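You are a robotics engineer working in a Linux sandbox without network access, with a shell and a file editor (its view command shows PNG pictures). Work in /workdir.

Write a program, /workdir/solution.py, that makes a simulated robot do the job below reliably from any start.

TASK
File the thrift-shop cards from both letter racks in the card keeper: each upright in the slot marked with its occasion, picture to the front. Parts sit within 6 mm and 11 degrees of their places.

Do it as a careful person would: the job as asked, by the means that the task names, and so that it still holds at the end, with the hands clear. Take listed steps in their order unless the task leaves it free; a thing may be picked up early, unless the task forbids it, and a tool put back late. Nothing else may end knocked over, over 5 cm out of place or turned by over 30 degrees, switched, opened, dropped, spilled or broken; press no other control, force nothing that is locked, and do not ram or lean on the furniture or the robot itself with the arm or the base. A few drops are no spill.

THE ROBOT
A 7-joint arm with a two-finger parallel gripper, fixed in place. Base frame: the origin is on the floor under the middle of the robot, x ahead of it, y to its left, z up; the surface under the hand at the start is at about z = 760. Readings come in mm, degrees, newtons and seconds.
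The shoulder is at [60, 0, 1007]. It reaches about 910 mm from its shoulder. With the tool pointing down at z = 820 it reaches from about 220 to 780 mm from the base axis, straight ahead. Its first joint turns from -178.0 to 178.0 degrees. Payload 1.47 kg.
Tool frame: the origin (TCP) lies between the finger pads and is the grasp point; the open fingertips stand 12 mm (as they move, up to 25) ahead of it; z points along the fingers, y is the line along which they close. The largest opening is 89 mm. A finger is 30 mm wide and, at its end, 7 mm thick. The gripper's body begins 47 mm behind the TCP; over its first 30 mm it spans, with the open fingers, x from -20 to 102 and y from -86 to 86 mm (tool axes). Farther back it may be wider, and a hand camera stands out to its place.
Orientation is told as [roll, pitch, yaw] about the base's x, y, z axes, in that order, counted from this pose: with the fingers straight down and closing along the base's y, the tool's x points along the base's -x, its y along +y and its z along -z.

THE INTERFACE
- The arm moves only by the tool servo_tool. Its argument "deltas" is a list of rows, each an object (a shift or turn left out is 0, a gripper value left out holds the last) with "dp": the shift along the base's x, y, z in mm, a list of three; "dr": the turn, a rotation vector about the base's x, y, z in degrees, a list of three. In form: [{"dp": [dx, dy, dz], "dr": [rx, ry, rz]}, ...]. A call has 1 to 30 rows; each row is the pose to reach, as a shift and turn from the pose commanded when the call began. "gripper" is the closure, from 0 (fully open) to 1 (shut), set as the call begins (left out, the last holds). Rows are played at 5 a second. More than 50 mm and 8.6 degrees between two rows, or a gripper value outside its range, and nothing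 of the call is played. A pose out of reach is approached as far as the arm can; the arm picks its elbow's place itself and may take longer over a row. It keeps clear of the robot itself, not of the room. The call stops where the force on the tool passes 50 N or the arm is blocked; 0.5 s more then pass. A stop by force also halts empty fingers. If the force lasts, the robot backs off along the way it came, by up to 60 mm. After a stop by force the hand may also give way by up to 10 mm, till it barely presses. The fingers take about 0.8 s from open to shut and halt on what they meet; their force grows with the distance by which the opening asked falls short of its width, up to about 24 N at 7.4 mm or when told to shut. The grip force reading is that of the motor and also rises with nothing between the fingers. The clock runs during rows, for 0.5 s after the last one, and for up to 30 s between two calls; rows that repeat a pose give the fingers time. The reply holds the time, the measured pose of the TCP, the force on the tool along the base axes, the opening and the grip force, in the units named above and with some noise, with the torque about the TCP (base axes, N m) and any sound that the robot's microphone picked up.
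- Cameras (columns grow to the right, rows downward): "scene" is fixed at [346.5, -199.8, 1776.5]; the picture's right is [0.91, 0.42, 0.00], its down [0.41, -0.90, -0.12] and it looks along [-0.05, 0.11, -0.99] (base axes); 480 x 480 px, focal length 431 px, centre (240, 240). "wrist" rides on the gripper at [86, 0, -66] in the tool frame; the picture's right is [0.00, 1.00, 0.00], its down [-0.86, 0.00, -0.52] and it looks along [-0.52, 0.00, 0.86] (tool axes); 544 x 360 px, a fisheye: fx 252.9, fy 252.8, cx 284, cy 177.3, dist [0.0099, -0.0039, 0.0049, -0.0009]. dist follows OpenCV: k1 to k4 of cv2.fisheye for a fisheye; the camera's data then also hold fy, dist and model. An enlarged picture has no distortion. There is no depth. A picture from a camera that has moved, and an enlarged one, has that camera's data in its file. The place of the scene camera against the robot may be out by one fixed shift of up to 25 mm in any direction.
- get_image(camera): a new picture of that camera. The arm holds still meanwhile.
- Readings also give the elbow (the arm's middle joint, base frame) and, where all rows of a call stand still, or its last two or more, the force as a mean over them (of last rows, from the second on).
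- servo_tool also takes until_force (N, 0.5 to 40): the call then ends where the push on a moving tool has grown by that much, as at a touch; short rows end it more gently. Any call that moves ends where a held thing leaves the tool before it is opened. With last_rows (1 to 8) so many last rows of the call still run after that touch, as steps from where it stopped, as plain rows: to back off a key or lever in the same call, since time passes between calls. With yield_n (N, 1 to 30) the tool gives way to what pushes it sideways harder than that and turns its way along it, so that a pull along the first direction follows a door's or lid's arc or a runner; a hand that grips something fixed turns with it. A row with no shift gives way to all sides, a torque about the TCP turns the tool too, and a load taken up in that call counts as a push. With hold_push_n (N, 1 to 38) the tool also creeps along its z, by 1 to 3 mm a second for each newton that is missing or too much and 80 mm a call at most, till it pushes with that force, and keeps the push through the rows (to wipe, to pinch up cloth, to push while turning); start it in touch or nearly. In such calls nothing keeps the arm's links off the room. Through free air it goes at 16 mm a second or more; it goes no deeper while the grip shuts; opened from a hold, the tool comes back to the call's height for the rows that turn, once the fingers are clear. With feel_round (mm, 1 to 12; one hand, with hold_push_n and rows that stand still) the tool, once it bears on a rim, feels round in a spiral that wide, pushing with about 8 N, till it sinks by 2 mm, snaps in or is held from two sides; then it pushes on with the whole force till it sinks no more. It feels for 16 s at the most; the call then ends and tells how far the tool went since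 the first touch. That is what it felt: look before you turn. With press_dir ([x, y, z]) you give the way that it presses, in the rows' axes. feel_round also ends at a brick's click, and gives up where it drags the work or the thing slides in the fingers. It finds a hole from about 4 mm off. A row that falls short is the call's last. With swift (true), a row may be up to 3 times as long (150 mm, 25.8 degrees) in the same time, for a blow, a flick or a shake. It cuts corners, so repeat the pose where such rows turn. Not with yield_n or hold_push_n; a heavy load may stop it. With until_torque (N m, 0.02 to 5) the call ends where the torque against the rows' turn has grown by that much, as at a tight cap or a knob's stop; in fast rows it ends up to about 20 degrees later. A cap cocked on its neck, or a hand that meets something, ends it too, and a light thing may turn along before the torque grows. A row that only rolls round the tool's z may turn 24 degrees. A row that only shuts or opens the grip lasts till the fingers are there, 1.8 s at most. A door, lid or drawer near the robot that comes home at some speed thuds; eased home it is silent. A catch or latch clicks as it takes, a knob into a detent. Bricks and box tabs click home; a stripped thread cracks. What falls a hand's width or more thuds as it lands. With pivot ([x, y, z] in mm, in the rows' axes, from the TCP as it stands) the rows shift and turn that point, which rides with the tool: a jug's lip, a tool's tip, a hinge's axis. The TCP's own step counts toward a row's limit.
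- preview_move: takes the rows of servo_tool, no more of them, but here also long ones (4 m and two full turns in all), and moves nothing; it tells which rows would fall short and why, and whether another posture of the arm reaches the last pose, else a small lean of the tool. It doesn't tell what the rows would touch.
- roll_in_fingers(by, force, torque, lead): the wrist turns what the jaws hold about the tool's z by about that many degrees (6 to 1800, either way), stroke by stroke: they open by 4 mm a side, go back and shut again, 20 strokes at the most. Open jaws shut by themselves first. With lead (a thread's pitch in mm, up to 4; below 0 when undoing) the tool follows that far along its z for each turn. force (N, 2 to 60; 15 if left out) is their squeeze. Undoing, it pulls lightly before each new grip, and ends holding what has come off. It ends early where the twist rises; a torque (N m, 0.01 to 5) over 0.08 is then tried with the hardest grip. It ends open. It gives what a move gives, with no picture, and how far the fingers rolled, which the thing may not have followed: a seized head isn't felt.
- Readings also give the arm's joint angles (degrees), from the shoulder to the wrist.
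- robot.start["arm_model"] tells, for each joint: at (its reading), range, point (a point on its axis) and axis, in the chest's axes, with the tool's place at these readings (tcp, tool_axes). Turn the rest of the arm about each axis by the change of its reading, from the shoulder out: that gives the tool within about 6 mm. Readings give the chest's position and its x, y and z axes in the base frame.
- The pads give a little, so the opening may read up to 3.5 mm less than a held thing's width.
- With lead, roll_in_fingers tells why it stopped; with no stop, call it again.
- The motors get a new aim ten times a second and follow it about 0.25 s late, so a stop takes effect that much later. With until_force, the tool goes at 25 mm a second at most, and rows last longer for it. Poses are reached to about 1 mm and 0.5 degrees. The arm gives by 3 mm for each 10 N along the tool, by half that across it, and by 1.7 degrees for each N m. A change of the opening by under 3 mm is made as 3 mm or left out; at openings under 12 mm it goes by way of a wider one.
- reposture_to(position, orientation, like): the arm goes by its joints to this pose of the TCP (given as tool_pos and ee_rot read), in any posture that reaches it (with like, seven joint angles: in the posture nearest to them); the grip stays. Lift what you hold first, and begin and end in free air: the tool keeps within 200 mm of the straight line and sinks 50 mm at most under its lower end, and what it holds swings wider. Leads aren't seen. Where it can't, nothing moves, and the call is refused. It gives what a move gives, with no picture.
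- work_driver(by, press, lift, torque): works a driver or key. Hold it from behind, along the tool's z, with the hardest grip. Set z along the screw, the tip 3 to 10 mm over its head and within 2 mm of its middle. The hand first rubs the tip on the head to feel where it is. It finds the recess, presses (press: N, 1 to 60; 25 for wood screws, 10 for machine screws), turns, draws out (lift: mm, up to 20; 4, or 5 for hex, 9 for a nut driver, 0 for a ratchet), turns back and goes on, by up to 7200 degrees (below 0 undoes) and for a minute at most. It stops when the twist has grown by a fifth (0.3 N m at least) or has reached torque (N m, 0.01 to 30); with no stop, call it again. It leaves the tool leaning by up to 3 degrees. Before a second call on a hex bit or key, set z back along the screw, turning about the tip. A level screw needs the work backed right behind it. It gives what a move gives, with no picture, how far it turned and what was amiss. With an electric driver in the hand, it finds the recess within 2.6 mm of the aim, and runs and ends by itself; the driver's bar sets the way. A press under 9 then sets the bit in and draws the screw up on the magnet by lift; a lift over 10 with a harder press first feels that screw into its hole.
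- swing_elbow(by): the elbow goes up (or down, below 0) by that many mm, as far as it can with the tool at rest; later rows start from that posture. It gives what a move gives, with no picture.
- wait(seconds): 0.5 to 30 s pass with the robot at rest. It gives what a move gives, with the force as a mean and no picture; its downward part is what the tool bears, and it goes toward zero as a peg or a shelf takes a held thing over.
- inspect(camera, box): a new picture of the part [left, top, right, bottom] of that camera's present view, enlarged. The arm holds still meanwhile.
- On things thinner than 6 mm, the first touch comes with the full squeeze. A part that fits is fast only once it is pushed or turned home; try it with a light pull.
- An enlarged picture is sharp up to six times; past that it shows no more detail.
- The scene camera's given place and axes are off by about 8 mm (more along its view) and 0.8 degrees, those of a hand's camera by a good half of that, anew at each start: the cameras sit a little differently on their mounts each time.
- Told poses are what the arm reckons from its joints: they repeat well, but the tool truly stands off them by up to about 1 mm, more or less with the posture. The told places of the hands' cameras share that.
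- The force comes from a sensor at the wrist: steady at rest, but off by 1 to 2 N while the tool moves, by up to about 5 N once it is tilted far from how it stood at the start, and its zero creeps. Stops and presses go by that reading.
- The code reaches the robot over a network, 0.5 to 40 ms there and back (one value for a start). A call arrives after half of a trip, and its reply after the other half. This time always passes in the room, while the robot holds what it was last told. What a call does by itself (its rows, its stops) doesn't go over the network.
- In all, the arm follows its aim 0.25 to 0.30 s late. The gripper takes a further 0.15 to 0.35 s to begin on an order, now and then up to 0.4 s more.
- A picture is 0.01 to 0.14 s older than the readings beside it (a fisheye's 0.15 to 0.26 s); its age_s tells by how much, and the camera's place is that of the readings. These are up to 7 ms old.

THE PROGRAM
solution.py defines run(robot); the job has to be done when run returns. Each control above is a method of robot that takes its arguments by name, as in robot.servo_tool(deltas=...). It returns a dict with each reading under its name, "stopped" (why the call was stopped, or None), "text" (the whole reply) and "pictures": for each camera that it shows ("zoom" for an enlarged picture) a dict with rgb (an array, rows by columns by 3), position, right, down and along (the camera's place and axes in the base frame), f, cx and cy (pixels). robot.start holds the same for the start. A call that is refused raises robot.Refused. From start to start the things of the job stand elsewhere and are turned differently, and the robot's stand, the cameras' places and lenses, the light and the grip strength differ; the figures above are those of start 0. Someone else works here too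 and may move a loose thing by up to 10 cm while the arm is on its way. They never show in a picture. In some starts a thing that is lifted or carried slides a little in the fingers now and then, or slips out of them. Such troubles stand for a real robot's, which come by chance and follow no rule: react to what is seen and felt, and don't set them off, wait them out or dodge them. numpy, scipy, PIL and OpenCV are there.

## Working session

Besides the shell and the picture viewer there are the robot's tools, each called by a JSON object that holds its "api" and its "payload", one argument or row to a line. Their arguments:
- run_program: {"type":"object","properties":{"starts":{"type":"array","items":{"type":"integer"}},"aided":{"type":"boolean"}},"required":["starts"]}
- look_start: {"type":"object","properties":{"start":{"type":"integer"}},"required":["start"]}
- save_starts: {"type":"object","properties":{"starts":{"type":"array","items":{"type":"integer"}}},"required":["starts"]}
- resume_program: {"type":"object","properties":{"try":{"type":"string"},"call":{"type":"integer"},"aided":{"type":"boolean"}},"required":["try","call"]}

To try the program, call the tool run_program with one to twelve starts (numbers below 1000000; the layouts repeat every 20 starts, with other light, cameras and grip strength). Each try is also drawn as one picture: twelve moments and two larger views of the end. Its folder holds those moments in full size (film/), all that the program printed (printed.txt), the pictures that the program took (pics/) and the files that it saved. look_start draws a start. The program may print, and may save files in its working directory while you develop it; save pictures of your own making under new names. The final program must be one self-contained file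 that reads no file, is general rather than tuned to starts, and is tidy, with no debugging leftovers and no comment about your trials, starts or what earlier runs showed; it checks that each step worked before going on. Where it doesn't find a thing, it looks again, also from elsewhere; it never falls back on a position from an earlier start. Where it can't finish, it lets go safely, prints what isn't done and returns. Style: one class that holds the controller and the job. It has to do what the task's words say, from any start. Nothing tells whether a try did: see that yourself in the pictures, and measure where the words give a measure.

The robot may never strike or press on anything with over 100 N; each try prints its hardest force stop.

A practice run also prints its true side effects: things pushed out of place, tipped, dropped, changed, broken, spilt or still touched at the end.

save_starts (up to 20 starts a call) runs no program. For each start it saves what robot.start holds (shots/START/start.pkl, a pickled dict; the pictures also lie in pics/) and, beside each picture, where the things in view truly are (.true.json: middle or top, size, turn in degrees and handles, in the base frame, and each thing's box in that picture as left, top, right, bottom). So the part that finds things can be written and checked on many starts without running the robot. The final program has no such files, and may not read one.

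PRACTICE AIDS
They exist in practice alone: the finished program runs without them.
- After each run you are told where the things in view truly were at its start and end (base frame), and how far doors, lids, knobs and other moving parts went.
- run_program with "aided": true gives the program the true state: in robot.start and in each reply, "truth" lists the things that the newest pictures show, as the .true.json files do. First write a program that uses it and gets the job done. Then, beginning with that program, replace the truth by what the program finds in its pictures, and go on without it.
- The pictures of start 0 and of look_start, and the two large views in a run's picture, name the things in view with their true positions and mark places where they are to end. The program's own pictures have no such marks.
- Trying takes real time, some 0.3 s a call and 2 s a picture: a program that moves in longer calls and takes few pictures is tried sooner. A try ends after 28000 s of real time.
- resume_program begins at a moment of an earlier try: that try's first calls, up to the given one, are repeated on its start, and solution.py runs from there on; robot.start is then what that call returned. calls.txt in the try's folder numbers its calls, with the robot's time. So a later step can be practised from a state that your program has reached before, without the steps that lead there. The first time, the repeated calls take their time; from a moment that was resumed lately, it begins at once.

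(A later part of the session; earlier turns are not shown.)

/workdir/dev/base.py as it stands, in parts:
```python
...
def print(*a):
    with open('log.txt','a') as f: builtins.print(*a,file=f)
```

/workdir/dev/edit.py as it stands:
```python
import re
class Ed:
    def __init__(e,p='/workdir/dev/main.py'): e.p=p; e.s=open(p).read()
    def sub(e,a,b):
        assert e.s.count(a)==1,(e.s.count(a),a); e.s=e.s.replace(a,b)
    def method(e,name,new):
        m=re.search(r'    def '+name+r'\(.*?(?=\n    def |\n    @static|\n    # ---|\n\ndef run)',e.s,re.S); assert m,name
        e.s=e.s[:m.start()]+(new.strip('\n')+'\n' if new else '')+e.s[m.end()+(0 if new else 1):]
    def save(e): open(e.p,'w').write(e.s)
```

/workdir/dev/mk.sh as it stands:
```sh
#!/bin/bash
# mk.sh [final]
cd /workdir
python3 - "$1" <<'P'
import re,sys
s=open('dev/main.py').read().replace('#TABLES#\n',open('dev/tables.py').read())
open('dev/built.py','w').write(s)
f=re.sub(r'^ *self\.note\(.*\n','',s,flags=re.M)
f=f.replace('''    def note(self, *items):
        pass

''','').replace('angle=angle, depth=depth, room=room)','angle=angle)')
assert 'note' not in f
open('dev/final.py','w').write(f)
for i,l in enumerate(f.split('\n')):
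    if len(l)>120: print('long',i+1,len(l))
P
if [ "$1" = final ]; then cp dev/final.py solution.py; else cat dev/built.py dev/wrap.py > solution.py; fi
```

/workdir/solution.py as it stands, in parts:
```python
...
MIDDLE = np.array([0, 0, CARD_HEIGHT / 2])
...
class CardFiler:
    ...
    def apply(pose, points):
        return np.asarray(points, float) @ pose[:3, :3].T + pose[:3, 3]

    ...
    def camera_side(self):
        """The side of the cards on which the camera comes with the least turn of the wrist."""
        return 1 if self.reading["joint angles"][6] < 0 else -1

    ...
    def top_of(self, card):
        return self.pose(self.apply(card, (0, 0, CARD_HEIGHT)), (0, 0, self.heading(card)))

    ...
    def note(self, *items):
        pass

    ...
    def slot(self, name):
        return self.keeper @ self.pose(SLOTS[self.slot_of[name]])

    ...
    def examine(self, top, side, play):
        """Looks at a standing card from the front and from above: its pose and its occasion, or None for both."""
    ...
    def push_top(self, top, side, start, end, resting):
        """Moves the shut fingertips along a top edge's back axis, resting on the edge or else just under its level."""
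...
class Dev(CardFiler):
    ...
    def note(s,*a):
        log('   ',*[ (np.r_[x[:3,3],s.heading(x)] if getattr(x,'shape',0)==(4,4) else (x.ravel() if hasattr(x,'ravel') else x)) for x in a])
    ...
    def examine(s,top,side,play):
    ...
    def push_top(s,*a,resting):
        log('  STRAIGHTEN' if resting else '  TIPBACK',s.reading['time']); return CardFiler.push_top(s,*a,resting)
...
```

```bash
cd /workdir; sed -n 148,212p runs/036_start319/log.txt | grep -v "fallen \[" | cut -c1-150; grep -n "depth\|hold \|holderr\|FILED\|grip" runs/036_start302/log.txt | cut -c1-100 | head -70
```

```text
    fit [-0.4  1.2  0.6  5.8] [0.78 0.79 0.75 0.84]
    title new baby [0.93 0.69 0.  ]
card new baby  err [0.57 0.35 0.05] -0.4
    grip 22 0 0
  STOP 529.0 [481.2, 414.1, 1060.4] {} stopped in row 10: the held thing left the tool; the commanded pose is now the measured on
    fit [-9.5  6.   1.4  4.4] [ 0.01  0.23  0.31 -0.  ]
    title valentine [ 0.35  0.25 -9.5 ]
    fit [ 1.1  4.8  0.2 -1.8] [0.01 0.23 0.18 0.27]
card None
  FILED new baby False [-102.58 -104.12] 31 [792.0, 901.0] bias None
find_fallen new baby 545.8 [ 481.2   413.99 1105.4 ]
  FALLEN new baby true [-28.64 -51.26  54.53] 31 err [ 0.94 -0.29  0.41] 31.7
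    plan {'merit': np.float64(8.437152008904162), 'angle': 45, 'depth': 24, 'room': np.float64(4.651153248223409), 'scoop': 0} 25 [465.53 405.77 768.1
  STOP 638.6 [506.5, 366.0, 892.8] {'until_force': 2.5} stopped in row 5: the force on the tool changed by as much as was asked; the commanded pos
    depth [28.62]
  STOP 652.0 [504.0, 367.8, 893.0] {'until_force': 2.5} stopped in row 5: the force on the tool changed by as much as was asked; the commanded pos
    depth [28.63]
  STOP 665.4 [508.4, 362.7, 893.1] {'until_force': 2.5} stopped in row 5: the force on the tool changed by as much as was asked; the commanded pos
    depth [28.82]
  STOP 678.8 [506.9, 366.6, 893.1] {'until_force': 2.5} stopped in row 5: the force on the tool changed by as much as was asked; the commanded pos
    depth [28.82]
  STOP 692.1 [503.8, 364.2, 893.6] {'until_force': 2.5} stopped in row 5: the force on the tool changed by as much as was asked; the commanded pos
    depth [29.32]
  STOP 705.2 [502.4, 369.2, 895.2] {'until_force': 2.5} stopped in row 4: the force on the tool changed by as much as was asked; the commanded pos
    depth [30.92]
  STOP 718.3 [510.7, 361.6, 895.0] {'until_force': 2.5} stopped in row 4: the force on the tool changed by as much as was asked; the commanded pos
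    depth [30.82]
  STOP 735.2 [506.4, 365.3, 894.7] {'until_force': 2.5} stopped in row 4: the force on the tool changed by as much as was asked; the commanded pos
    depth [30.63]
  STOP 748.4 [503.7, 367.6, 895.1] {'until_force': 2.5} stopped in row 4: the force on the tool changed by as much as was asked; the commanded pos
    depth [30.72]
  STOP 761.3 [507.7, 363.8, 897.4] {'until_force': 2.5} stopped in row 3: the force on the tool changed by as much as was asked; the commanded pos
    depth [33.02]
  STOP 774.3 [507.8, 366.1, 897.2] {'until_force': 2.5} stopped in row 3: the force on the tool changed by as much as was asked; the commanded pos
    depth [32.82]
  STOP 787.3 [504.5, 364.6, 897.5] {'until_force': 2.5} stopped in row 3: the force on the tool changed by as much as was asked; the commanded pos
    depth [33.23]
  STOP 801.4 [501.7, 370.0, 897.3] {'until_force': 2.5} stopped in row 3: the force on the tool changed by as much as was asked; the commanded pos
    depth [33.02]
  STOP 814.3 [510.2, 361.0, 897.3] {'until_force': 2.5} stopped in row 3: the force on the tool changed by as much as was asked; the commanded pos
    depth [33.12]
  STOP 817.0 [510.5, 361.3, 897.1] {'until_force': 2.5} stopped in row 5: the force on the tool changed by as much as was asked; the commanded pos
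find_fallen new baby 827.8 [521.62 350.44 939.33]
  FALLEN new baby true [  12.3  -115.03   59.53] 18 err [ 0.01 -0.81  0.21] 18.4
    plan {'merit': np.float64(11.212426526973582), 'angle': -30, 'depth': 33, 'room': np.float64(7.954545454545382), 'scoop': 0} 0 [453.94 541.15 768.
    depth [0.33]
    fit [ 3.1 -0.4 -0.2  1.2] [-0.12  0.57  0.65  0.81]
    title new baby [0.91 0.69 0.  ]
card new baby  err [ 1.   -0.28  0.7 ] -0.1
    lean [3.1]
  FILED new baby True [ 1.88 -0.24] 1 [768.0, 895.0] bias None
RETRIEVE new baby True 930.8
  TIPBACK 934.5
8:    grip 0 0 0
12:    hold [-0.72  0.05  0.22]
13:    holderr [-0.79  0.85 -0.58] 0 0.3
14:    depth [0.42]
19:  FILED wedding True [ 1.67 -0.17] 1 [768.0, 895.0] bias None
23:    grip 0 0 0
27:    hold [14.31  0.28  0.2 ]
28:    holderr [-0.3   1.99 -0.6 ] 0 0.4
29:    depth [-0.51]
34:  FILED good luck True [ 1.97 -1.24] 2 [768.0, 895.0] bias None
38:    grip 0 0 0
42:    hold [ 0.91 -0.44  0.15]
43:    holderr [-0.32  0.69 -1.02] 0 0.4
45:    depth [16.19]
49:    hold [17.6   0.19  0.18]
50:    holderr [-0.12  0.94  0.2 ] 1 0.2
51:    depth [3.]
56:  FILED birthday True [ 1.87 -0.88] 1 [768.0, 895.0] bias None
60:    grip 0 0 0
64:    hold [7.22 0.51 0.2 ]
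65:    holderr [-0.51  1.99 -0.7 ] 0 0.5
67:    depth [21.78]
71:    hold [7.25 0.37 0.26]
72:    holderr [-0.36  2.12 -0.13] 0 0.5
74:    depth [22.65]
78:    hold [7.71 0.56 0.04]
79:    holderr [-0.38  1.68 -0.49] 0 0.4
80:    depth [-0.4]
85:  FILED easter True [1.46 1.59] 1 [768.0, 895.0] bias None
89:    grip 0 0 0
93:    hold [0.31 1.   0.12]
94:    holderr [-0.74  1.33 -0.49] 0 0.8
95:    depth [0.09]
100:  FILED get-well True [ 1.97 -0.17] 1 [768.0, 895.0] bias None
105:    grip 0 0 0
109:    hold [-0.47 -0.08  0.15]
110:    holderr [-0.26  0.81  0.47] 0 0.3
112:    depth [21.78]
116:    hold [-0.47 -0.08  0.38]
117:    holderr [-0.35  1.84  0.09] 0 0.5
118:    depth [0.28]
123:  FILED halloween True [2.57 0.17] 2 [768.0, 895.0] bias None
127:    grip 0 0 0
131:    hold [-0.34  0.45  0.27]
132:    holderr [-0.25  1.59  0.15] 0 0.4
133:    depth [0.24]
138:  FILED thank-you True [ 2.27 -0.17] 2 [768.0, 895.0] bias None
142:    grip 0 0 0
146:    hold [-0.41  0.18  0.3 ]
147:    holderr [-0.02  1.93  0.62] 0 0.3
148:    depth [0.11]
153:  FILED new home True [1.67 0.17] 1 [768.0, 895.0] bias None
157:    grip 0 0 0
161:    hold [-0.41  0.18  0.28]
162:    holderr [-1.09  1.4   0.72] 0 0.3
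163:    depth [-0.49]
168:  FILED christmas True [ 2.17 -0.88] 1 [768.0, 895.0] bias None
172:    grip 22 8 0
176:    hold [ 3.58 -1.03  0.24]
177:    holderr [-0.48  2.54 -3.09] 0 0.8
178:    depth [-2.58]
183:  FILED new baby True [ 2.07 -2.3 ] 1 [768.0, 895.0] bias None
187:    grip 25 20 0
191:    hold [6.75 1.86 0.37]
192:    holderr [-0.35  1.08 -2.09] 4 1.9
193:    depth [-0.45]
198:  FILED valentine True [ 2.27 -2.65] 2 [768.0, 895.0] bias None
203:  FILED christmas True [ 2.17 -0.88] 1 [768.0, 895.0] bias None
208:  FILED birthday True [ 1.87 -0.88] 2 [768.0, 895.0] bias None
213:  FILED thank-you True [ 2.27 -0.17] 2 [768.0, 895.0] bias None
```

```bash
cd /workdir/dev; cat > e32.py <<'EOF'
from edit import Ed
e=Ed()
e.method('check_filed','''
    def check_filed(self, name):
        """Tells whether this occasion's card stands in its slot. One that leans is straightened, ever more firmly."""
        side, top, pushes = self.camera_side(), self.top_of(self.slot(name)), []
        while True:
            card, title = self.examine(top, side, 14)
            if title != name:
                self.filed.discard(name)
                return False
            lean = self.apply(np.linalg.inv(top) @ card, 2 * MIDDLE)[0]
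            self.note("lean", lean)
            if abs(lean) < MOST_TOP_ERROR or len(pushes) == 4:
                break
            way = -np.sign(lean)
            self.push_top(top, side, lean + 2 * way, way * (5.5 + 1.5 * pushes.count(way)), resting=True)
            pushes.append(way)
            self.disturbed = True
        self.filed.add(name)
        self.strays.pop(name, None)
        return True
''')
e.sub('''SLOT_LENGTH = 96.0
''','''SLOT_LENGTH = 96.0
MOST_TOP_ERROR = 7.0                     # how far a filed card's top may lean; its middle is off by half that
''')
e.sub('''self.aim[2, 3] - start[2, 3] - 0.5), 3), hold_push_n=2.5)''','''self.aim[2, 3] - start[2, 3] - 0.5), 2.5), hold_push_n=2.5)''')
e.save()
EOF
python3 e32.py; cd ..; bash dev/mk.sh final; python3 -m pyflakes solution.py 2>&1 | head; python3 - <<'EOF'
import re
s=open('/workdir/solution.py').read()
for n in set(re.findall(r'^([A-Z_, ]+) =',s,re.M)):
    for k in n.split(', '):
        if len(re.findall(r'\b'+k.strip()+r'\b',s))<2: print('unused',k)
for k in re.findall(r'def (\w+)',s):
    if len(re.findall(r'\b'+k+r'\b',s))<2: print('unused',k)
print(len(s.split('\n')), len(s))
EOF
sed -n 58,75p solution.py | cut -c1-130; grep -n "^class" solution.py
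```

```text
python3.13: No module named pyflakes
unused __init__
1383 78666
WIDE_VIEWS = ((110, 0), (0, 90), (0, 0), (0, -90), (-70, -70), (-130, 0), (-70, 70))   # behind and beside a place
CLOSE_VIEWS = ((150, 0), (60, 70), (0, -70), (-80, 60), (-150, 0))
TOOL_DOWN = np.diag([-1.0, 1.0, -1.0])
# The hand as prisms open to the back: least x, most x, half width, its growth with the opening, most z.
FINGERS = ((-15, 15, 6.5, 0.5, FINGER_TIP), (-15, 15, 12.5, 0.5, 12), (-15, 15, 19, 0.5, -20))
BODY = ((-8, 8, 38, 0.5, -33), (-8, 8, 53, 0.5, -41), (-30, 30, 53, 0, -46), (-60, 42, 55, 0, -76),
        (0, 108, 22, 0, -52), (-90, 90, 90, 0, -195))

# The ink of each label's word, row by row, one hexadecimal digit a cell.
LABEL_SIZE = (3, 30)
LABELS = {
    "christmas": "0989463898a68a864d3c2781e359800b225dabbdb593951b1fad96fa2870088b56498385858a1918a7796b58b2",
    "birthday": "0898474a8945e3a3496b7809a192900aaa685cac22d0c89b682c2bb26f20098777494832b0a34a6b7878771a00",
    "thank-you": "03b27172690b3656700647678480800190a6b2aa2caa6f6002d4827790a0018071758669295571009156838580",
    "get-well": "078774c427d30092c383d6294067000c3465d304b0007b9ab1f61a4068000787b5c413a0002e1971d629736b41",
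    "wedding": "084a856b945d6b3f6b3b3d6479978004dccd2ca26b0e4e0c5d3dbc9d447000f46d0b935d6b3f6c2b3b1b7897d0",
    "new baby": "09654b5283c2700c6915d1888592910aac5d607b9b500d7c2ba59ab53f40082a4b513b1c100c695a5988850a00",
    "easter": "0994206d405947339a42d641a85a200bb412b4a11687206a02f630b98a2009942873853859506802d541a52b30",
110:class CardFiler:
```

{"api": "run_program", "payload": {
  "starts": [1000,1001,1002,1003,1004,1005,1006,1007,1008,1009]
}}

```text
start 1000: the program ran to its end; ended at 904 s after 566 calls; force stops 0; side effects: none; picture: runs/037_start1000/film.png
truly, at the start (base frame, mm): small halloween card middle [396.0, 145.0, 829.0], turned -98.0 degrees; small thank-you card middle [426.0, 141.0, 835.0], turned -98.0 degrees; small new home card middle [456.0, 137.0, 841.0], turned -98.0 degrees; small christmas card middle [485.0, 132.0, 847.0], turned -98.0 degrees; small new baby card middle [515.0, 128.0, 853.0], turned -98.0 degrees; small valentine card middle [545.0, 124.0, 859.0], turned -98.0 degrees; small wedding card middle [367.0, -406.0, 829.0], turned -81.0 degrees; small good luck card middle [397.0, -401.0, 835.0], turned -81.0 degrees; small birthday card middle [427.0, -397.0, 841.0], turned -81.0 degrees; small easter card middle [456.0, -392.0, 847.0], turned -81.0 degrees; small get-well card middle [486.0, -388.0, 853.0], turned -81.0 degrees; short letter rack middle [421.0, -397.0, 786.0], turned -81.0 degrees; card keeper middle [480.0, -140.0, 776.0], turned -90.0 degrees
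truly, at the end (base frame, mm): small halloween card middle [437.0, -192.0, 831.0], turned -90.0 degrees; small thank-you card middle [467.0, -86.0, 831.0], turned -90.0 degrees; small new home card middle [523.0, -191.0, 831.0], turned -90.0 degrees; small christmas card middle [407.0, -88.0, 831.0], turned -90.0 degrees; small new baby card middle [557.0, -87.0, 831.0], turned -90.0 degrees; small valentine card middle [467.0, -192.0, 831.0], turned -90.0 degrees; small wedding card middle [527.0, -87.0, 831.0], turned -90.0 degrees; small good luck card middle [497.0, -193.0, 831.0], turned -90.0 degrees; small birthday card middle [437.0, -88.0, 831.0], turned -90.0 degrees; small easter card middle [407.0, -192.0, 831.0], turned -90.0 degrees; small get-well card middle [497.0, -87.0, 831.0], turned -90.0 degrees; card keeper middle [480.0, -140.0, 776.0], turned -90.0 degrees; long letter rack middle [465.0, 135.0, 789.0], turned -98.0 degrees; white coffee mug middle [772.0, 45.0, 820.0], turned -83.0 degrees; short letter rack middle [419.0, -398.0, 786.0], turned -81.0 degrees; red coaster middle [774.0, 64.0, 762.0], turned -90.0 degrees
truly, parts that move: front leaf of the gold-bordered star card turns from 0 (shut) to 180 (open) degrees: -0 at the start, -0 to -0 on the way, -0 at the end; front leaf of the bethlehem card turns from 0 (shut) to 180 (open) degrees: -0 at the start, -0 to -0 on the way, -0 at the end; front leaf of the navy silent night card turns from 0 (shut) to 180 (open) degrees: -0 at the start, -0 to -0 on the way, -0 at the end; journal cover turns from 0 (shut) to 192 (open) degrees: -0 at the start, -0 to -0 on the way, -0 at the end; front leaf of the blue best-wishes card turns from 0 (shut) to 180 (open) degrees: -0 at the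 start, -0 to -0 on the way, -0 at the end
All cards are filed.

start 1001: the program ran to its end; ended at 1166 s after 648 calls; force stops 0; side effects: none; picture: runs/037_start1001/film.png
truly, at the start (base frame, mm): small halloween card middle [377.0, 229.0, 829.0], turned -96.0 degrees; small thank-you card middle [407.0, 225.0, 835.0], turned -96.0 degrees; small new home card middle [437.0, 222.0, 841.0], turned -96.0 degrees; small christmas card middle [467.0, 218.0, 847.0], turned -96.0 degrees; small new baby card middle [497.0, 215.0, 853.0], turned -96.0 degrees; small valentine card middle [527.0, 212.0, 859.0], turned -96.0 degrees; small wedding card middle [387.0, -303.0, 829.0], turned -88.0 degrees; small good luck card middle [417.0, -302.0, 835.0], turned -88.0 degrees; small birthday card middle [447.0, -301.0, 841.0], turned -88.0 degrees; small easter card middle [477.0, -300.0, 847.0], turned -88.0 degrees; small get-well card middle [507.0, -299.0, 853.0], turned -88.0 degrees; long letter rack middle [446.0, 221.0, 789.0], turned -96.0 degrees; card keeper middle [480.0, -40.0, 776.0], turned -90.0 degrees
truly, at the end (base frame, mm): small halloween card middle [437.0, -93.0, 831.0], turned -90.0 degrees; small thank-you card middle [466.0, 12.0, 831.0], turned -90.0 degrees; small new home card middle [523.0, -96.0, 831.0], turned -90.0 degrees; small christmas card middle [407.0, 15.0, 831.0], turned -90.0 degrees; small new baby card middle [557.0, 14.0, 831.0], turned -90.0 degrees; small valentine card middle [467.0, -92.0, 831.0], turned -90.0 degrees; small wedding card middle [526.0, 14.0, 831.0], turned -90.0 degrees; small good luck card middle [496.0, -92.0, 831.0], turned -90.0 degrees; small birthday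 card middle [437.0, 12.0, 831.0], turned -90.0 degrees; small easter card middle [407.0, -92.0, 831.0], turned -90.0 degrees; small get-well card middle [497.0, 13.0, 831.0], turned -90.0 degrees; card keeper middle [480.0, -40.0, 776.0], turned -90.0 degrees; long letter rack middle [447.0, 221.0, 789.0], turned -96.0 degrees; white coffee mug middle [772.0, 145.0, 820.0], turned -83.0 degrees; short letter rack middle [441.0, -301.0, 786.0], turned -88.0 degrees; red coaster middle [775.0, 164.0, 762.0], turned -90.0 degrees
truly, parts that move: front leaf of the bethlehem card turns from 0 (shut) to 180 (open) degrees: -0 at the start, -0 to -0 on the way, -0 at the end; front leaf of the gold-bordered star card turns from 0 (shut) to 180 (open) degrees: -0 at the start, -0 to -0 on the way, -0 at the end; front leaf of the navy silent night card turns from 0 (shut) to 180 (open) degrees: -0 at the start, -0 to -0 on the way, -0 at the end; journal cover turns from 0 (shut) to 192 (open) degrees: -0 at the start, -0 to -0 on the way, -0 at the end; front leaf of the blue best-wishes card turns from 0 (shut) to 180 (open) degrees: -0 at the start, -0 to -0 on the way, -0 at the end; flap of the cream envelope turns from 0 (shut) to 180 (open) degrees: 0.3 at the start, 0.3 to 0.3 on the way, 0.3 at the end
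All cards are filed.

start 1002: the program ran to its end; ended at 1464 s after 903 calls; force stops 0; side effects: none; picture: runs/037_start1002/film.png
truly, at the start (base frame, mm): small halloween card middle [202.0, 593.0, 829.0], turned -56.0 degrees; small thank-you card middle [227.0, 610.0, 835.0], turned -56.0 degrees; small new home card middle [251.0, 627.0, 841.0], turned -56.0 degrees; small christmas card middle [276.0, 644.0, 847.0], turned -56.0 degrees; small new baby card middle [301.0, 660.0, 853.0], turned -56.0 degrees; small valentine card middle [326.0, 677.0, 859.0], turned -56.0 degrees; small wedding card middle [548.0, 179.0, 829.0], turned -35.0 degrees; small good luck card middle [565.0, 204.0, 835.0], turned -35.0 degrees; small birthday card middle [583.0, 228.0, 841.0], turned -35.0 degrees; small easter card middle [600.0, 253.0, 847.0], turned -35.0 degrees; small get-well card middle [617.0, 277.0, 853.0], turned -35.0 degrees; short letter rack middle [579.0, 223.0, 786.0], turned -35.0 degrees
truly, at the end (base frame, mm): small halloween card middle [445.0, 384.0, 831.0], turned -45.0 degrees; small thank-you card middle [393.0, 480.0, 831.0], turned -45.0 degrees; small new home card middle [508.0, 448.0, 831.0], turned -45.0 degrees; small christmas card middle [349.0, 437.0, 831.0], turned -45.0 degrees; small new baby card middle [455.0, 544.0, 831.0], turned -45.0 degrees; small valentine card middle [466.0, 406.0, 831.0], turned -45.0 degrees; small wedding card middle [432.0, 519.0, 831.0], turned -45.0 degrees; small good luck card middle [488.0, 424.0, 831.0], turned -45.0 degrees; small birthday card middle [373.0, 458.0, 831.0], turned -45.0 degrees; small easter card middle [423.0, 363.0, 831.0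], turned -45.0 degrees; small get-well card middle [413.0, 501.0, 831.0], turned -45.0 degrees; card keeper middle [438.0, 452.0, 776.0], turned -45.0 degrees; short letter rack middle [579.0, 223.0, 786.0], turned -35.0 degrees; long letter rack middle [259.0, 632.0, 789.0], turned -56.0 degrees; front leaf of the bethlehem card middle [743.0, 547.0, 772.0], turned to -0.0 degrees (shut 0.0, open 180.0); front leaf of the gold-bordered star card middle [719.0, 604.0, 768.0], turned to -0.0 degrees (shut 0.0, open 180.0)
truly, parts that move: front leaf of the bethlehem card turns from 0 (shut) to 180 (open) degrees: -0 at the start, -0 to -0 on the way, -0 at the end; front leaf of the gold-bordered star card turns from 0 (shut) to 180 (open) degrees: -0 at the start, -0 to -0 on the way, -0 at the end; journal cover turns from 0 (shut) to 192 (open) degrees: -0 at the start, -0 to -0 on the way, -0 at the end; front leaf of the blue best-wishes card turns from 0 (shut) to 180 (open) degrees: -0 at the start, -0 to -0 on the way, -0 at the end; third journal page turns from 0 (shut) to 178 (open) degrees: -0 at the start, -0 to -0 on the way, -0 at the end; front leaf of the navy silent night card turns from 0 (shut) to 180 (open) degrees: -0 at the start, -0 to -0 on the way, -0 at the end; flap of the kraft envelope turns from 0 (shut) to 180 (open) degrees: -0 at the start, -0 to -0 on the way, -0 at the end; flap of the cream envelope turns from 0 (shut) to 180 (open) degrees: 0.3 at the start, 0.3 to 0.3 on the way, 0.3 at the end
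All cards are filed.

start 1003: the program ran to its end; ended at 675 s after 424 calls; force stops 0; side effects: none; picture: runs/037_start1003/film.png
truly, at the start (base frame, mm): small halloween card middle [353.0, 269.0, 829.0], turned -77.0 degrees; small thank-you card middle [383.0, 276.0, 835.0], turned -77.0 degrees; small new home card middle [412.0, 283.0, 841.0], turned -77.0 degrees; small christmas card middle [441.0, 290.0, 847.0], turned -77.0 degrees; small new baby card middle [470.0, 296.0, 853.0], turned -77.0 degrees; small valentine card middle [500.0, 303.0, 859.0], turned -77.0 degrees; small wedding card middle [355.0, -256.0, 829.0], turned -97.0 degrees; small good luck card middle [385.0, -260.0, 835.0], turned -97.0 degrees; small birthday card middle [415.0, -263.0, 841.0], turned -97.0 degrees; small easter card middle [444.0, -267.0, 847.0], turned -97.0 degrees; small get-well card middle [474.0, -271.0, 853.0], turned -97.0 degrees; card keeper middle [480.0, 10.0, 776.0], turned -90.0 degrees; short letter rack middle [409.0, -263.0, 786.0], turned -97.0 degrees; long letter rack middle [421.0, 285.0, 789.0], turned -77.0 degrees; front leaf of the bethlehem card middle [762.0, -139.0, 772.0], turned to -0.0 degrees (shut 0.0, open 180.0); front leaf of the gold-bordered star card middle [785.0, -82.0, 768.0], turned to -0.0 degrees (shut 0.0, open 180.0)
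truly, at the end (base frame, mm): small halloween card middle [438.0, -43.0, 831.0], turned -90.0 degrees; small thank-you card middle [467.0, 63.0, 831.0], turned -90.0 degrees; small new home card middle [527.0, -42.0, 831.0], turned -90.0 degrees; small christmas card middle [408.0, 62.0, 831.0], turned -90.0 degrees; small new baby card middle [557.0, 62.0, 831.0], turned -90.0 degrees; small valentine card middle [467.0, -43.0, 831.0], turned -90.0 degrees; small wedding card middle [528.0, 62.0, 831.0], turned -90.0 degrees; small good luck card middle [497.0, -42.0, 831.0], turned -90.0 degrees; small birthday card middle [437.0, 63.0, 831.0], turned -90.0 degrees; small easter card middle [407.0, -43.0, 831.0], turned -90.0 degrees; small get-well card middle [498.0, 61.0, 831.0], turned -90.0 degrees; card keeper middle [480.0, 10.0, 776.0], turned -90.0 degrees; short letter rack middle [409.0, -263.0, 786.0], turned -97.0 degrees; front leaf of the bethlehem card middle [762.0, -139.0, 772.0], turned to -0.0 degrees (shut 0.0, open 180.0); front leaf of the gold-bordered star card middle [785.0, -82.0, 768.0], turned to -0.0 degrees (shut 0.0, open 180.0); front leaf of the navy silent night card middle [803.0, -83.0, 769.0], turned to -0.0 degrees (shut 0.0, open 180.0)
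truly, parts that move: front leaf of the bethlehem card turns from 0 (shut) to 180 (open) degrees: -0 at the start, -0 to -0 on the way, -0 at the end; front leaf of the gold-bordered star card turns from 0 (shut) to 180 (open) degrees: -0 at the start, -0 to -0 on the way, -0 at the end; front leaf of the navy silent night card turns from 0 (shut) to 180 (open) degrees: -0 at the start, -0 to -0 on the way, -0 at the end; journal cover turns from 0 (shut) to 192 (open) degrees: -0 at the start, -0 to -0 on the way, -0 at the end; front leaf of the blue best-wishes card turns from 0 (shut) to 180 (open) degrees: -0 at the start, -0 to -0 on the way, -0 at the end; third journal page turns from 0 (shut) to 178 (open) degrees: -0 at the start, -0 to -0 on the way, -0 at the end
All cards are filed.

start 1004: the program ran to its end; ended at 656 s after 421 calls; force stops 0; side effects: none; picture: runs/037_start1004/film.png
truly, at the start (base frame, mm): small halloween card middle [356.0, 308.0, 829.0], turned -87.0 degrees; small thank-you card middle [386.0, 309.0, 835.0], turned -87.0 degrees; small new home card middle [416.0, 311.0, 841.0], turned -87.0 degrees; small christmas card middle [446.0, 312.0, 847.0], turned -87.0 degrees; small new baby card middle [476.0, 314.0, 853.0], turned -87.0 degrees; small valentine card middle [506.0, 315.0, 859.0], turned -87.0 degrees; small wedding card middle [376.0, -209.0, 829.0], turned -85.0 degrees; small good luck card middle [406.0, -206.0, 835.0], turned -85.0 degrees; small birthday card middle [436.0, -203.0, 841.0], turned -85.0 degrees; small easter card middle [466.0, -201.0, 847.0], turned -85.0 degrees; small get-well card middle [496.0, -198.0, 853.0], turned -85.0 degrees; short letter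 rack middle [430.0, -204.0, 786.0], turned -85.0 degrees; journal cover middle [632.0, -385.0, 799.0], turned to -0.0 degrees (shut 0.0, open 192.0); brown junk journal middle [638.0, -392.0, 779.0], turned -102.0 degrees
truly, at the end (base frame, mm): small halloween card middle [437.0, 8.0, 831.0], turned -90.0 degrees; small thank-you card middle [466.0, 112.0, 831.0], turned -90.0 degrees; small new home card middle [527.0, 6.0, 831.0], turned -90.0 degrees; small christmas card middle [407.0, 112.0, 831.0], turned -90.0 degrees; small new baby card middle [556.0, 112.0, 831.0], turned -90.0 degrees; small valentine card middle [468.0, 7.0, 831.0], turned -90.0 degrees; small wedding card middle [527.0, 113.0, 831.0], turned -90.0 degrees; small good luck card middle [497.0, 7.0, 831.0], turned -90.0 degrees; small birthday card middle [437.0, 112.0, 831.0], turned -90.0 degrees; small easter card middle [407.0, 7.0, 831.0], turned -90.0 degrees; small get-well card middle [497.0, 111.0, 831.0], turned -90.0 degrees; card keeper middle [480.0, 60.0, 776.0], turned -90.0 degrees; short letter rack middle [430.0, -204.0, 786.0], turned -85.0 degrees; front leaf of the bethlehem card middle [762.0, -89.0, 772.0], turned to -0.0 degrees (shut 0.0, open 180.0); bethlehem card middle [762.0, -89.0, 771.0], turned 1.0 degrees; long letter rack middle [425.0, 311.0, 789.0], turned -87.0 degrees
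truly, parts that move: journal cover turns from 0 (shut) to 192 (open) degrees: -0 at the start, -0 to -0 on the way, -0 at the end; front leaf of the gold-bordered star card turns from 0 (shut) to 180 (open) degrees: -0 at the start, -0 to -0 on the way, -0 at the end; front leaf of the bethlehem card turns from 0 (shut) to 180 (open) degrees: -0 at the start, -0 to -0 on the way, -0 at the end; front leaf of the navy silent night card turns from 0 (shut) to 180 (open) degrees: -0 at the start, -0 to -0 on the way, -0 at the end; front leaf of the blue best-wishes card turns from 0 (shut) to 180 (open) degrees: -0 at the start, -0 to -0 on the way, -0 at the end; third journal page turns from 0 (shut) to 178 (open) degrees: -0 at the start, -0 to -0 on the way, -0 at the end
All cards are filed.

start 1005: the program ran to its end; ended at 654 s after 416 calls; force stops 0; side effects: none; picture: runs/037_start1005/film.png
truly, at the start (base frame, mm): small halloween card middle [355.0, 212.0, 829.0], turned -94.0 degrees; small thank-you card middle [385.0, 210.0, 835.0], turned -94.0 degrees; small new home card middle [415.0, 209.0, 841.0], turned -94.0 degrees; small christmas card middle [445.0, 207.0, 847.0], turned -94.0 degrees; small new baby card middle [475.0, 205.0, 853.0], turned -94.0 degrees; small valentine card middle [505.0, 203.0, 859.0], turned -94.0 degrees; small wedding card middle [354.0, -302.0, 829.0], turned -94.0 degrees; small good luck card middle [383.0, -304.0, 835.0], turned -94.0 degrees; small birthday card middle [413.0, -306.0, 841.0], turned -94.0 degrees; small easter card middle [443.0, -308.0, 847.0], turned -94.0 degrees; small get-well card middle [473.0, -310.0, 853.0], turned -94.0 degrees; short letter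 rack middle [408.0, -306.0, 786.0], turned -94.0 degrees; card keeper middle [430.0, -40.0, 776.0], turned -90.0 degrees; journal cover middle [582.0, -485.0, 799.0], turned to -0.0 degrees (shut 0.0, open 192.0); brown junk journal middle [588.0, -492.0, 779.0], turned -102.0 degrees; front leaf of the bethlehem card middle [712.0, -189.0, 772.0], turned to -0.0 degrees (shut 0.0, open 180.0)
truly, at the end (base frame, mm): small halloween card middle [388.0, -91.0, 831.0], turned -90.0 degrees; small thank-you card middle [417.0, 13.0, 831.0], turned -90.0 degrees; small new home card middle [477.0, -91.0, 831.0], turned -90.0 degrees; small christmas card middle [357.0, 13.0, 831.0], turned -90.0 degrees; small new baby card middle [507.0, 14.0, 831.0], turned -90.0 degrees; small valentine card middle [417.0, -91.0, 831.0], turned -90.0 degrees; small wedding card middle [477.0, 14.0, 831.0], turned -90.0 degrees; small good luck card middle [446.0, -91.0, 831.0], turned -90.0 degrees; small birthday card middle [387.0, 13.0, 831.0], turned -90.0 degrees; small easter card middle [356.0, -91.0, 831.0], turned -90.0 degrees; small get-well card middle [446.0, 14.0, 831.0], turned -90.0 degrees; card keeper middle [430.0, -40.0, 776.0], turned -90.0 degrees; long letter rack middle [423.0, 208.0, 789.0], turned -93.0 degrees; white coffee mug middle [722.0, 145.0, 820.0], turned -83.0 degrees; short letter rack middle [404.0, -306.0, 786.0], turned -94.0 degrees; red coaster middle [725.0, 164.0, 762.0], turned -90.0 degrees
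truly, parts that move: journal cover turns from 0 (shut) to 192 (open) degrees: -0 at the start, -0 to -0 on the way, -0 at the end; front leaf of the bethlehem card turns from 0 (shut) to 180 (open) degrees: -0 at the start, -0 to -0 on the way, -0 at the end; front leaf of the gold-bordered star card turns from 0 (shut) to 180 (open) degrees: -0 at the start, -0 to -0 on the way, -0 at the end; front leaf of the navy silent night card turns from 0 (shut) to 180 (open) degrees: -0 at the start, -0 to -0 on the way, -0 at the end; front leaf of the blue best-wishes card turns from 0 (shut) to 180 (open) degrees: -0 at the start, -0 to -0 on the way, -0 at the end
All cards are filed.

start 1006: the program ran to its end; ended at 990 s after 588 calls; force stops 0; side effects: none; picture: runs/037_start1006/film.png
truly, at the start (base frame, mm): small halloween card middle [406.0, 187.0, 829.0], turned -98.0 degrees; small thank-you card middle [436.0, 182.0, 835.0], turned -98.0 degrees; small new home card middle [466.0, 178.0, 841.0], turned -98.0 degrees; small christmas card middle [495.0, 174.0, 847.0], turned -98.0 degrees; small new baby card middle [525.0, 170.0, 853.0], turned -98.0 degrees; small valentine card middle [555.0, 165.0, 859.0], turned -98.0 degrees; small wedding card middle [371.0, -364.0, 829.0], turned -90.0 degrees; small good luck card middle [401.0, -364.0, 835.0], turned -90.0 degrees; small birthday card middle [431.0, -364.0, 841.0], turned -90.0 degrees; small easter card middle [461.0, -364.0, 847.0], turned -90.0 degrees; small get-well card middle [491.0, -363.0, 853.0], turned -90.0 degrees; short letter rack middle [425.0, -364.0, 786.0], turned -90.0 degrees; journal cover middle [632.0, -535.0, 799.0], turned to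 -0.0 degrees (shut 0.0, open 192.0); brown junk journal middle [638.0, -542.0, 779.0], turned -102.0 degrees
truly, at the end (base frame, mm): small halloween card middle [438.0, -146.0, 831.0], turned -89.0 degrees; small thank-you card middle [467.0, -37.0, 831.0], turned -90.0 degrees; small new home card middle [528.0, -144.0, 831.0], turned -90.0 degrees; small christmas card middle [407.0, -38.0, 831.0], turned -90.0 degrees; small new baby card middle [558.0, -38.0, 831.0], turned -90.0 degrees; small valentine card middle [467.0, -144.0, 831.0], turned -90.0 degrees; small wedding card middle [527.0, -37.0, 831.0], turned -90.0 degrees; small good luck card middle [497.0, -143.0, 831.0], turned -90.0 degrees; small birthday card middle [437.0, -37.0, 831.0], turned -90.0 degrees; small easter card middle [408.0, -143.0, 831.0], turned -90.0 degrees; small get-well card middle [498.0, -38.0, 831.0], turned -90.0 degrees; card keeper middle [480.0, -90.0, 776.0], turned -90.0 degrees; long letter rack middle [477.0, 176.0, 789.0], turned -98.0 degrees; white coffee mug middle [772.0, 95.0, 820.0], turned -83.0 degrees; short letter rack middle [425.0, -364.0, 786.0], turned -90.0 degrees; red coaster middle [775.0, 114.0, 762.0], turned -90.0 degrees
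truly, parts that move: journal cover turns from 0 (shut) to 192 (open) degrees: -0 at the start, -0 to -0 on the way, -0 at the end; front leaf of the gold-bordered star card turns from 0 (shut) to 180 (open) degrees: -0 at the start, -0 to -0 on the way, -0 at the end; front leaf of the bethlehem card turns from 0 (shut) to 180 (open) degrees: -0 at the start, -0 to -0 on the way, -0 at the end; front leaf of the navy silent night card turns from 0 (shut) to 180 (open) degrees: -0 at the start, -0 to -0 on the way, -0 at the end; front leaf of the blue best-wishes card turns from 0 (shut) to 180 (open) degrees: -0 at the start, -0 to -0 on the way, -0 at the end; flap of the kraft envelope turns from 0 (shut) to 180 (open) degrees: -0 at the start, -0 to -0 on the way, -0 at the end; third journal page turns from 0 (shut) to 178 (open) degrees: -0 at the start, -0 to -0 on the way, -0 at the end
All cards are filed.

start 1007: the program ran to its end; ended at 635 s after 411 calls; force stops 0; side effects: none; picture: runs/037_start1007/film.png
truly, at the start (base frame, mm): small halloween card middle [89.0, 482.0, 829.0], turned -45.0 degrees; small thank-you card middle [110.0, 504.0, 835.0], turned -45.0 degrees; small new home card middle [132.0, 525.0, 841.0], turned -45.0 degrees; small christmas card middle [153.0, 546.0, 847.0], turned -45.0 degrees; small new baby card middle [174.0, 568.0, 853.0], turned -45.0 degrees; small valentine card middle [195.0, 589.0, 859.0], turned -45.0 degrees; small wedding card middle [485.0, 135.0, 829.0], turned -45.0 degrees; small good luck card middle [507.0, 156.0, 835.0], turned -45.0 degrees; small birthday card middle [528.0, 177.0, 841.0], turned -45.0 degrees; small easter card middle [549.0, 198.0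, 847.0], turned -45.0 degrees; small get-well card middle [570.0, 219.0, 853.0], turned -45.0 degrees; long letter rack middle [138.0, 532.0, 789.0], turned -45.0 degrees
truly, at the end (base frame, mm): small halloween card middle [375.0, 315.0, 831.0], turned -45.0 degrees; small thank-you card middle [322.0, 410.0, 831.0], turned -45.0 degrees; small new home card middle [439.0, 378.0, 831.0], turned -45.0 degrees; small christmas card middle [279.0, 368.0, 831.0], turned -45.0 degrees; small new baby card middle [386.0, 474.0, 831.0], turned -45.0 degrees; small valentine card middle [396.0, 336.0, 831.0], turned -45.0 degrees; small wedding card middle [364.0, 453.0, 831.0], turned -45.0 degrees; small good luck card middle [417.0, 357.0, 831.0], turned -45.0 degrees; small birthday card middle [300.0, 389.0, 831.0], turned -45.0 degrees; small easter card middle [354.0, 293.0, 831.0], turned -45.0 degrees; small get-well card middle [343.0, 431.0, 831.0], turned -45.0 degrees; card keeper middle [368.0, 382.0, 776.0], turned -45.0 degrees; short letter rack middle [524.0, 173.0, 786.0], turned -45.0 degrees; front leaf of the bethlehem card middle [673.0, 476.0, 772.0], turned to -0.0 degrees (shut 0.0, open 180.0); front leaf of the gold-bordered star card middle [648.0, 533.0, 768.0], turned to -0.0 degrees (shut 0.0, open 180.0); long letter rack middle [138.0, 532.0, 789.0], turned -45.0 degrees
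truly, parts that move: front leaf of the bethlehem card turns from 0 (shut) to 180 (open) degrees: -0 at the start, -0 to -0 on the way, -0 at the end; front leaf of the gold-bordered star card turns from 0 (shut) to 180 (open) degrees: -0 at the start, -0 to -0 on the way, -0 at the end; front leaf of the navy silent night card turns from 0 (shut) to 180 (open) degrees: -0 at the start, -0 to -0 on the way, -0 at the end; journal cover turns from 0 (shut) to 192 (open) degrees: -0 at the start, -0 to -0 on the way, -0 at the end; front leaf of the blue best-wishes card turns from 0 (shut) to 180 (open) degrees: -0 at the start, -0 to -0 on the way, -0 at the end
All cards are filed.

start 1008: the program ran to its end; ended at 698 s after 442 calls; force stops 0; side effects: none; picture: runs/037_start1008/film.png
truly, at the start (base frame, mm): small halloween card middle [361.0, 280.0, 829.0], turned -100.0 degrees; small thank-you card middle [390.0, 275.0, 835.0], turned -100.0 degrees; small new home card middle [420.0, 270.0, 841.0], turned -100.0 degrees; small christmas card middle [449.0, 265.0, 847.0], turned -100.0 degrees; small new baby card middle [479.0, 259.0, 853.0], turned -100.0 degrees; small valentine card middle [508.0, 254.0, 859.0], turned -100.0 degrees; small wedding card middle [399.0, -259.0, 829.0], turned -88.0 degrees; small good luck card middle [429.0, -258.0, 835.0], turned -88.0 degrees; small birthday card middle [459.0, -257.0, 841.0], turned -88.0 degrees; small easter card middle [489.0, -256.0, 847.0], turned -88.0 degrees; small get-well card middle [519.0, -255.0, 853.0], turned -88.0 degrees; long letter rack middle [429.0, 268.0, 789.0], turned -100.0 degrees; card keeper middle [480.0, 10.0, 776.0], turned -90.0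 degrees; clear plastic bag middle [701.0, 466.0, 762.0]; white coffee mug middle [772.0, 195.0, 820.0], turned -83.0 degrees; red coaster middle [774.0, 214.0, 762.0], turned -90.0 degrees
truly, at the end (base frame, mm): small halloween card middle [437.0, -41.0, 831.0], turned -90.0 degrees; small thank-you card middle [467.0, 64.0, 831.0], turned -90.0 degrees; small new home card middle [527.0, -42.0, 831.0], turned -90.0 degrees; small christmas card middle [407.0, 62.0, 831.0], turned -90.0 degrees; small new baby card middle [557.0, 64.0, 831.0], turned -90.0 degrees; small valentine card middle [467.0, -42.0, 831.0], turned -90.0 degrees; small wedding card middle [527.0, 62.0, 831.0], turned -90.0 degrees; small good luck card middle [497.0, -42.0, 831.0], turned -90.0 degrees; small birthday card middle [437.0, 63.0, 831.0], turned -90.0 degrees; small easter card middle [407.0, -42.0, 831.0], turned -90.0 degrees; small get-well card middle [497.0, 63.0, 831.0], turned -90.0 degrees; card keeper middle [480.0, 10.0, 776.0], turned -90.0 degrees; short letter rack middle [452.0, -257.0, 786.0], turned -88.0 degrees; front leaf of the bethlehem card middle [762.0, -139.0, 772.0], turned to -0.0 degrees (shut 0.0, open 180.0); long letter rack middle [429.0, 268.0, 789.0], turned -100.0 degrees; front leaf of the gold-bordered star card middle [785.0, -82.0, 768.0], turned to -0.0 degrees (shut 0.0, open 180.0)
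truly, parts that move: front leaf of the gold-bordered star card turns from 0 (shut) to 180 (open) degrees: -0 at the start, -0 to -0 on the way, -0 at the end; front leaf of the bethlehem card turns from 0 (shut) to 180 (open) degrees: -0 at the start, -0 to -0 on the way, -0 at the end; journal cover turns from 0 (shut) to 192 (open) degrees: -0 at the start, -0 to -0 on the way, -0 at the end; front leaf of the blue best-wishes card turns from 0 (shut) to 180 (open) degrees: -0 at the start, -0 to -0 on the way, -0 at the end; third journal page turns from 0 (shut) to 178 (open) degrees: -0 at the start, -0 to -0 on the way, -0 at the end
All cards are filed.

start 1009: the program ran to its end; ended at 719 s after 479 calls; force stops 0; side effects: none; picture: runs/037_start1009/film.png
truly, at the start (base frame, mm): small halloween card middle [368.0, 314.0, 829.0], turned -62.0 degrees; small thank-you card middle [394.0, 328.0, 835.0], turned -62.0 degrees; small new home card middle [421.0, 342.0, 841.0], turned -62.0 degrees; small christmas card middle [447.0, 357.0, 847.0], turned -62.0 degrees; small new baby card middle [474.0, 371.0, 853.0], turned -62.0 degrees; small valentine card middle [500.0, 385.0, 859.0], turned -62.0 degrees; small wedding card middle [363.0, -207.0, 829.0], turned -82.0 degrees; small good luck card middle [393.0, -203.0, 835.0], turned -82.0 degrees; small birthday card middle [423.0, -199.0, 841.0], turned -82.0 degrees; small easter card middle [452.0, -195.0, 847.0], turned -82.0 degrees; small get-well card middle [482.0, -191.0, 853.0], turned -82.0 degrees; long letter rack middle [429.0, 347.0, 789.0], turned -62.0 degrees; card keeper middle [480.0, 60.0, 776.0], turned -90.0 degrees
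truly, at the end (base frame, mm): small halloween card middle [437.0, 7.0, 831.0], turned -90.0 degrees; small thank-you card middle [467.0, 111.0, 831.0], turned -90.0 degrees; small new home card middle [527.0, 8.0, 831.0], turned -90.0 degrees; small christmas card middle [407.0, 112.0, 831.0], turned -90.0 degrees; small new baby card middle [558.0, 112.0, 831.0], turned -90.0 degrees; small valentine card middle [467.0, 7.0, 831.0], turned -90.0 degrees; small wedding card middle [527.0, 112.0, 831.0], turned -90.0 degrees; small good luck card middle [497.0, 7.0, 831.0], turned -90.0 degrees; small birthday card middle [433.0, 113.0, 831.0], turned -90.0 degrees; small easter card middle [408.0, 8.0, 831.0], turned -90.0 degrees; small get-well card middle [497.0, 112.0, 831.0], turned -90.0 degrees; card keeper middle [480.0, 60.0, 776.0], turned -90.0 degrees; short letter rack middle [417.0, -200.0, 786.0], turned -82.0 degrees; front leaf of the bethlehem card middle [762.0, -89.0, 772.0], turned to -0.0 degrees (shut 0.0, open 180.0); front leaf of the gold-bordered star card middle [785.0, -32.0, 768.0], turned to -0.0 degrees (shut 0.0, open 180.0); front leaf of the navy silent night card middle [803.0, -33.0, 769.0], turned to -0.0 degrees (shut 0.0, open 180.0)
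truly, parts that move: front leaf of the bethlehem card turns from 0 (shut) to 180 (open) degrees: -0 at the start, -0 to -0 on the way, -0 at the end; front leaf of the gold-bordered star card turns from 0 (shut) to 180 (open) degrees: -0 at the start, -0 to -0 on the way, -0 at the end; front leaf of the navy silent night card turns from 0 (shut) to 180 (open) degrees: -0 at the start, -0 to -0 on the way, -0 at the end; journal cover turns from 0 (shut) to 192 (open) degrees: -0 at the start, -0 to -0 on the way, -0 at the end; front leaf of the blue best-wishes card turns from 0 (shut) to 180 (open) degrees: -0 at the start, -0 to -0 on the way, -0 at the end
All cards are filed.
```

```bash
cd /workdir; cp solution.py dev/final_037.py; cat > dev/chk.py <<'EOF'
import numpy as np,sys
# order: halloween thank-you new-home christmas new-baby valentine wedding good-luck birthday easter get-well | keeper x y yaw
S=[(1,-1),(2,1),(4,-1),(0,1),(5,1),(2,-1),(4,1),(3,-1),(1,1),(0,-1),(3,1)]
for l in sys.stdin:
    v=list(map(float,l.split()))
    if not v: continue
    n,P,(x,y,a)=v[0],np.reshape(v[1:23],(11,2)),v[23:]
    a=np.radians(a+90); R=np.array([[np.cos(a),-np.sin(a)],[np.sin(a),np.cos(a)]])
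    E=(P-(x,y))@R-np.array([(30*r-75,52.5*s) for r,s in S])
    d=np.linalg.norm(E,axis=1); print(int(n),'worst %.1f'%d.max(),np.round(E[d.argmax()],1),'mean %.1f'%d.mean())
EOF
python3 dev/chk.py <<'EOF'
1000 437 -192 467 -86 523 -191 407 -88 557 -87 467 -192 527 -87 497 -193 437 -88 407 -192 497 -87 480 -140 -90
1001 437 -93 466 12 523 -96 407 15 557 14 467 -92 526 14 496 -92 437 12 407 -92 497 13 480 -40 -90
1002 445 384 393 480 508 448 349 437 455 544 466 406 432 519 488 424 373 458 423 363 413 501 438 452 -45
1003 438 -43 467 63 527 -42 408 62 557 62 467 -43 528 62 497 -42 437 63 407 -43 498 61 480 10 -90
1004 437 8 466 112 527 6 407 112 556 112 468 7 527 113 497 7 437 112 407 7 497 111 480 60 -90
1005 388 -91 417 13 477 -91 357 13 507 14 417 -91 477 14 446 -91 387 13 356 -91 446 14 430 -40 -90
1006 438 -146 467 -37 528 -144 407 -38 558 -38 467 -144 527 -37 497 -143 437 -37 408 -143 498 -38 480 -90 -90
1007 375 315 322 410 439 378 279 368 386 474 396 336 364 453 417 357 300 389 354 293 343 431 368 382 -45
1008 437 -41 467 64 527 -42 407 62 557 64 467 -42 527 62 497 -42 437 63 407 -42 497 63 480 10 -90
1009 437 7 467 111 527 8 407 112 558 112 467 7 527 112 497 7 433 113 408 8 497 112 480 60 -90
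EOF
for r in runs/037_*; do echo $r $(grep -c preview $r/calls.txt) $(awk '{print $4}' $r/calls.txt | sort | uniq -c | tr '\n' ' '); done; head -3 runs/037_start1002/calls.txt; cat runs/037_start1002/printed.txt
```

```text
1000 worst 2.5 [2.  1.5] mean 2.1
1001 worst 4.0 [-2.  -3.5] mean 2.2
1002 worst 4.0 [ 3.3 -2.3] mean 2.3
1003 worst 3.4 [ 3.  -1.5] mean 2.4
1004 worst 3.0 [ 3.  -0.5] mean 2.1
1005 worst 3.4 [3.  1.5] mean 2.3
1006 worst 4.6 [ 3.  -3.5] mean 2.7
1007 worst 2.8 [ 2.8 -0.2] mean 2.3
1008 worst 2.5 [2.  1.5] mean 2.2
1009 worst 3.0 [ 3.  -0.5] mean 2.3
runs/037_start1000 2 161 inspect 2 preview_move 403 servo_tool
runs/037_start1001 18 170 inspect 18 preview_move 2 reposture_to 458 servo_tool
runs/037_start1002 20 253 inspect 20 preview_move 2 reposture_to 628 servo_tool
runs/037_start1003 0 120 inspect 304 servo_tool
runs/037_start1004 0 119 inspect 302 servo_tool
runs/037_start1005 0 120 inspect 296 servo_tool
runs/037_start1006 8 163 inspect 8 preview_move 417 servo_tool
runs/037_start1007 0 117 inspect 294 servo_tool
runs/037_start1008 0 125 inspect 317 servo_tool
runs/037_start1009 0 143 inspect 336 servo_tool
1 1.4 s servo_tool
2 8.9 s servo_tool
3 8.9 s inspect
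All cards are filed.
```

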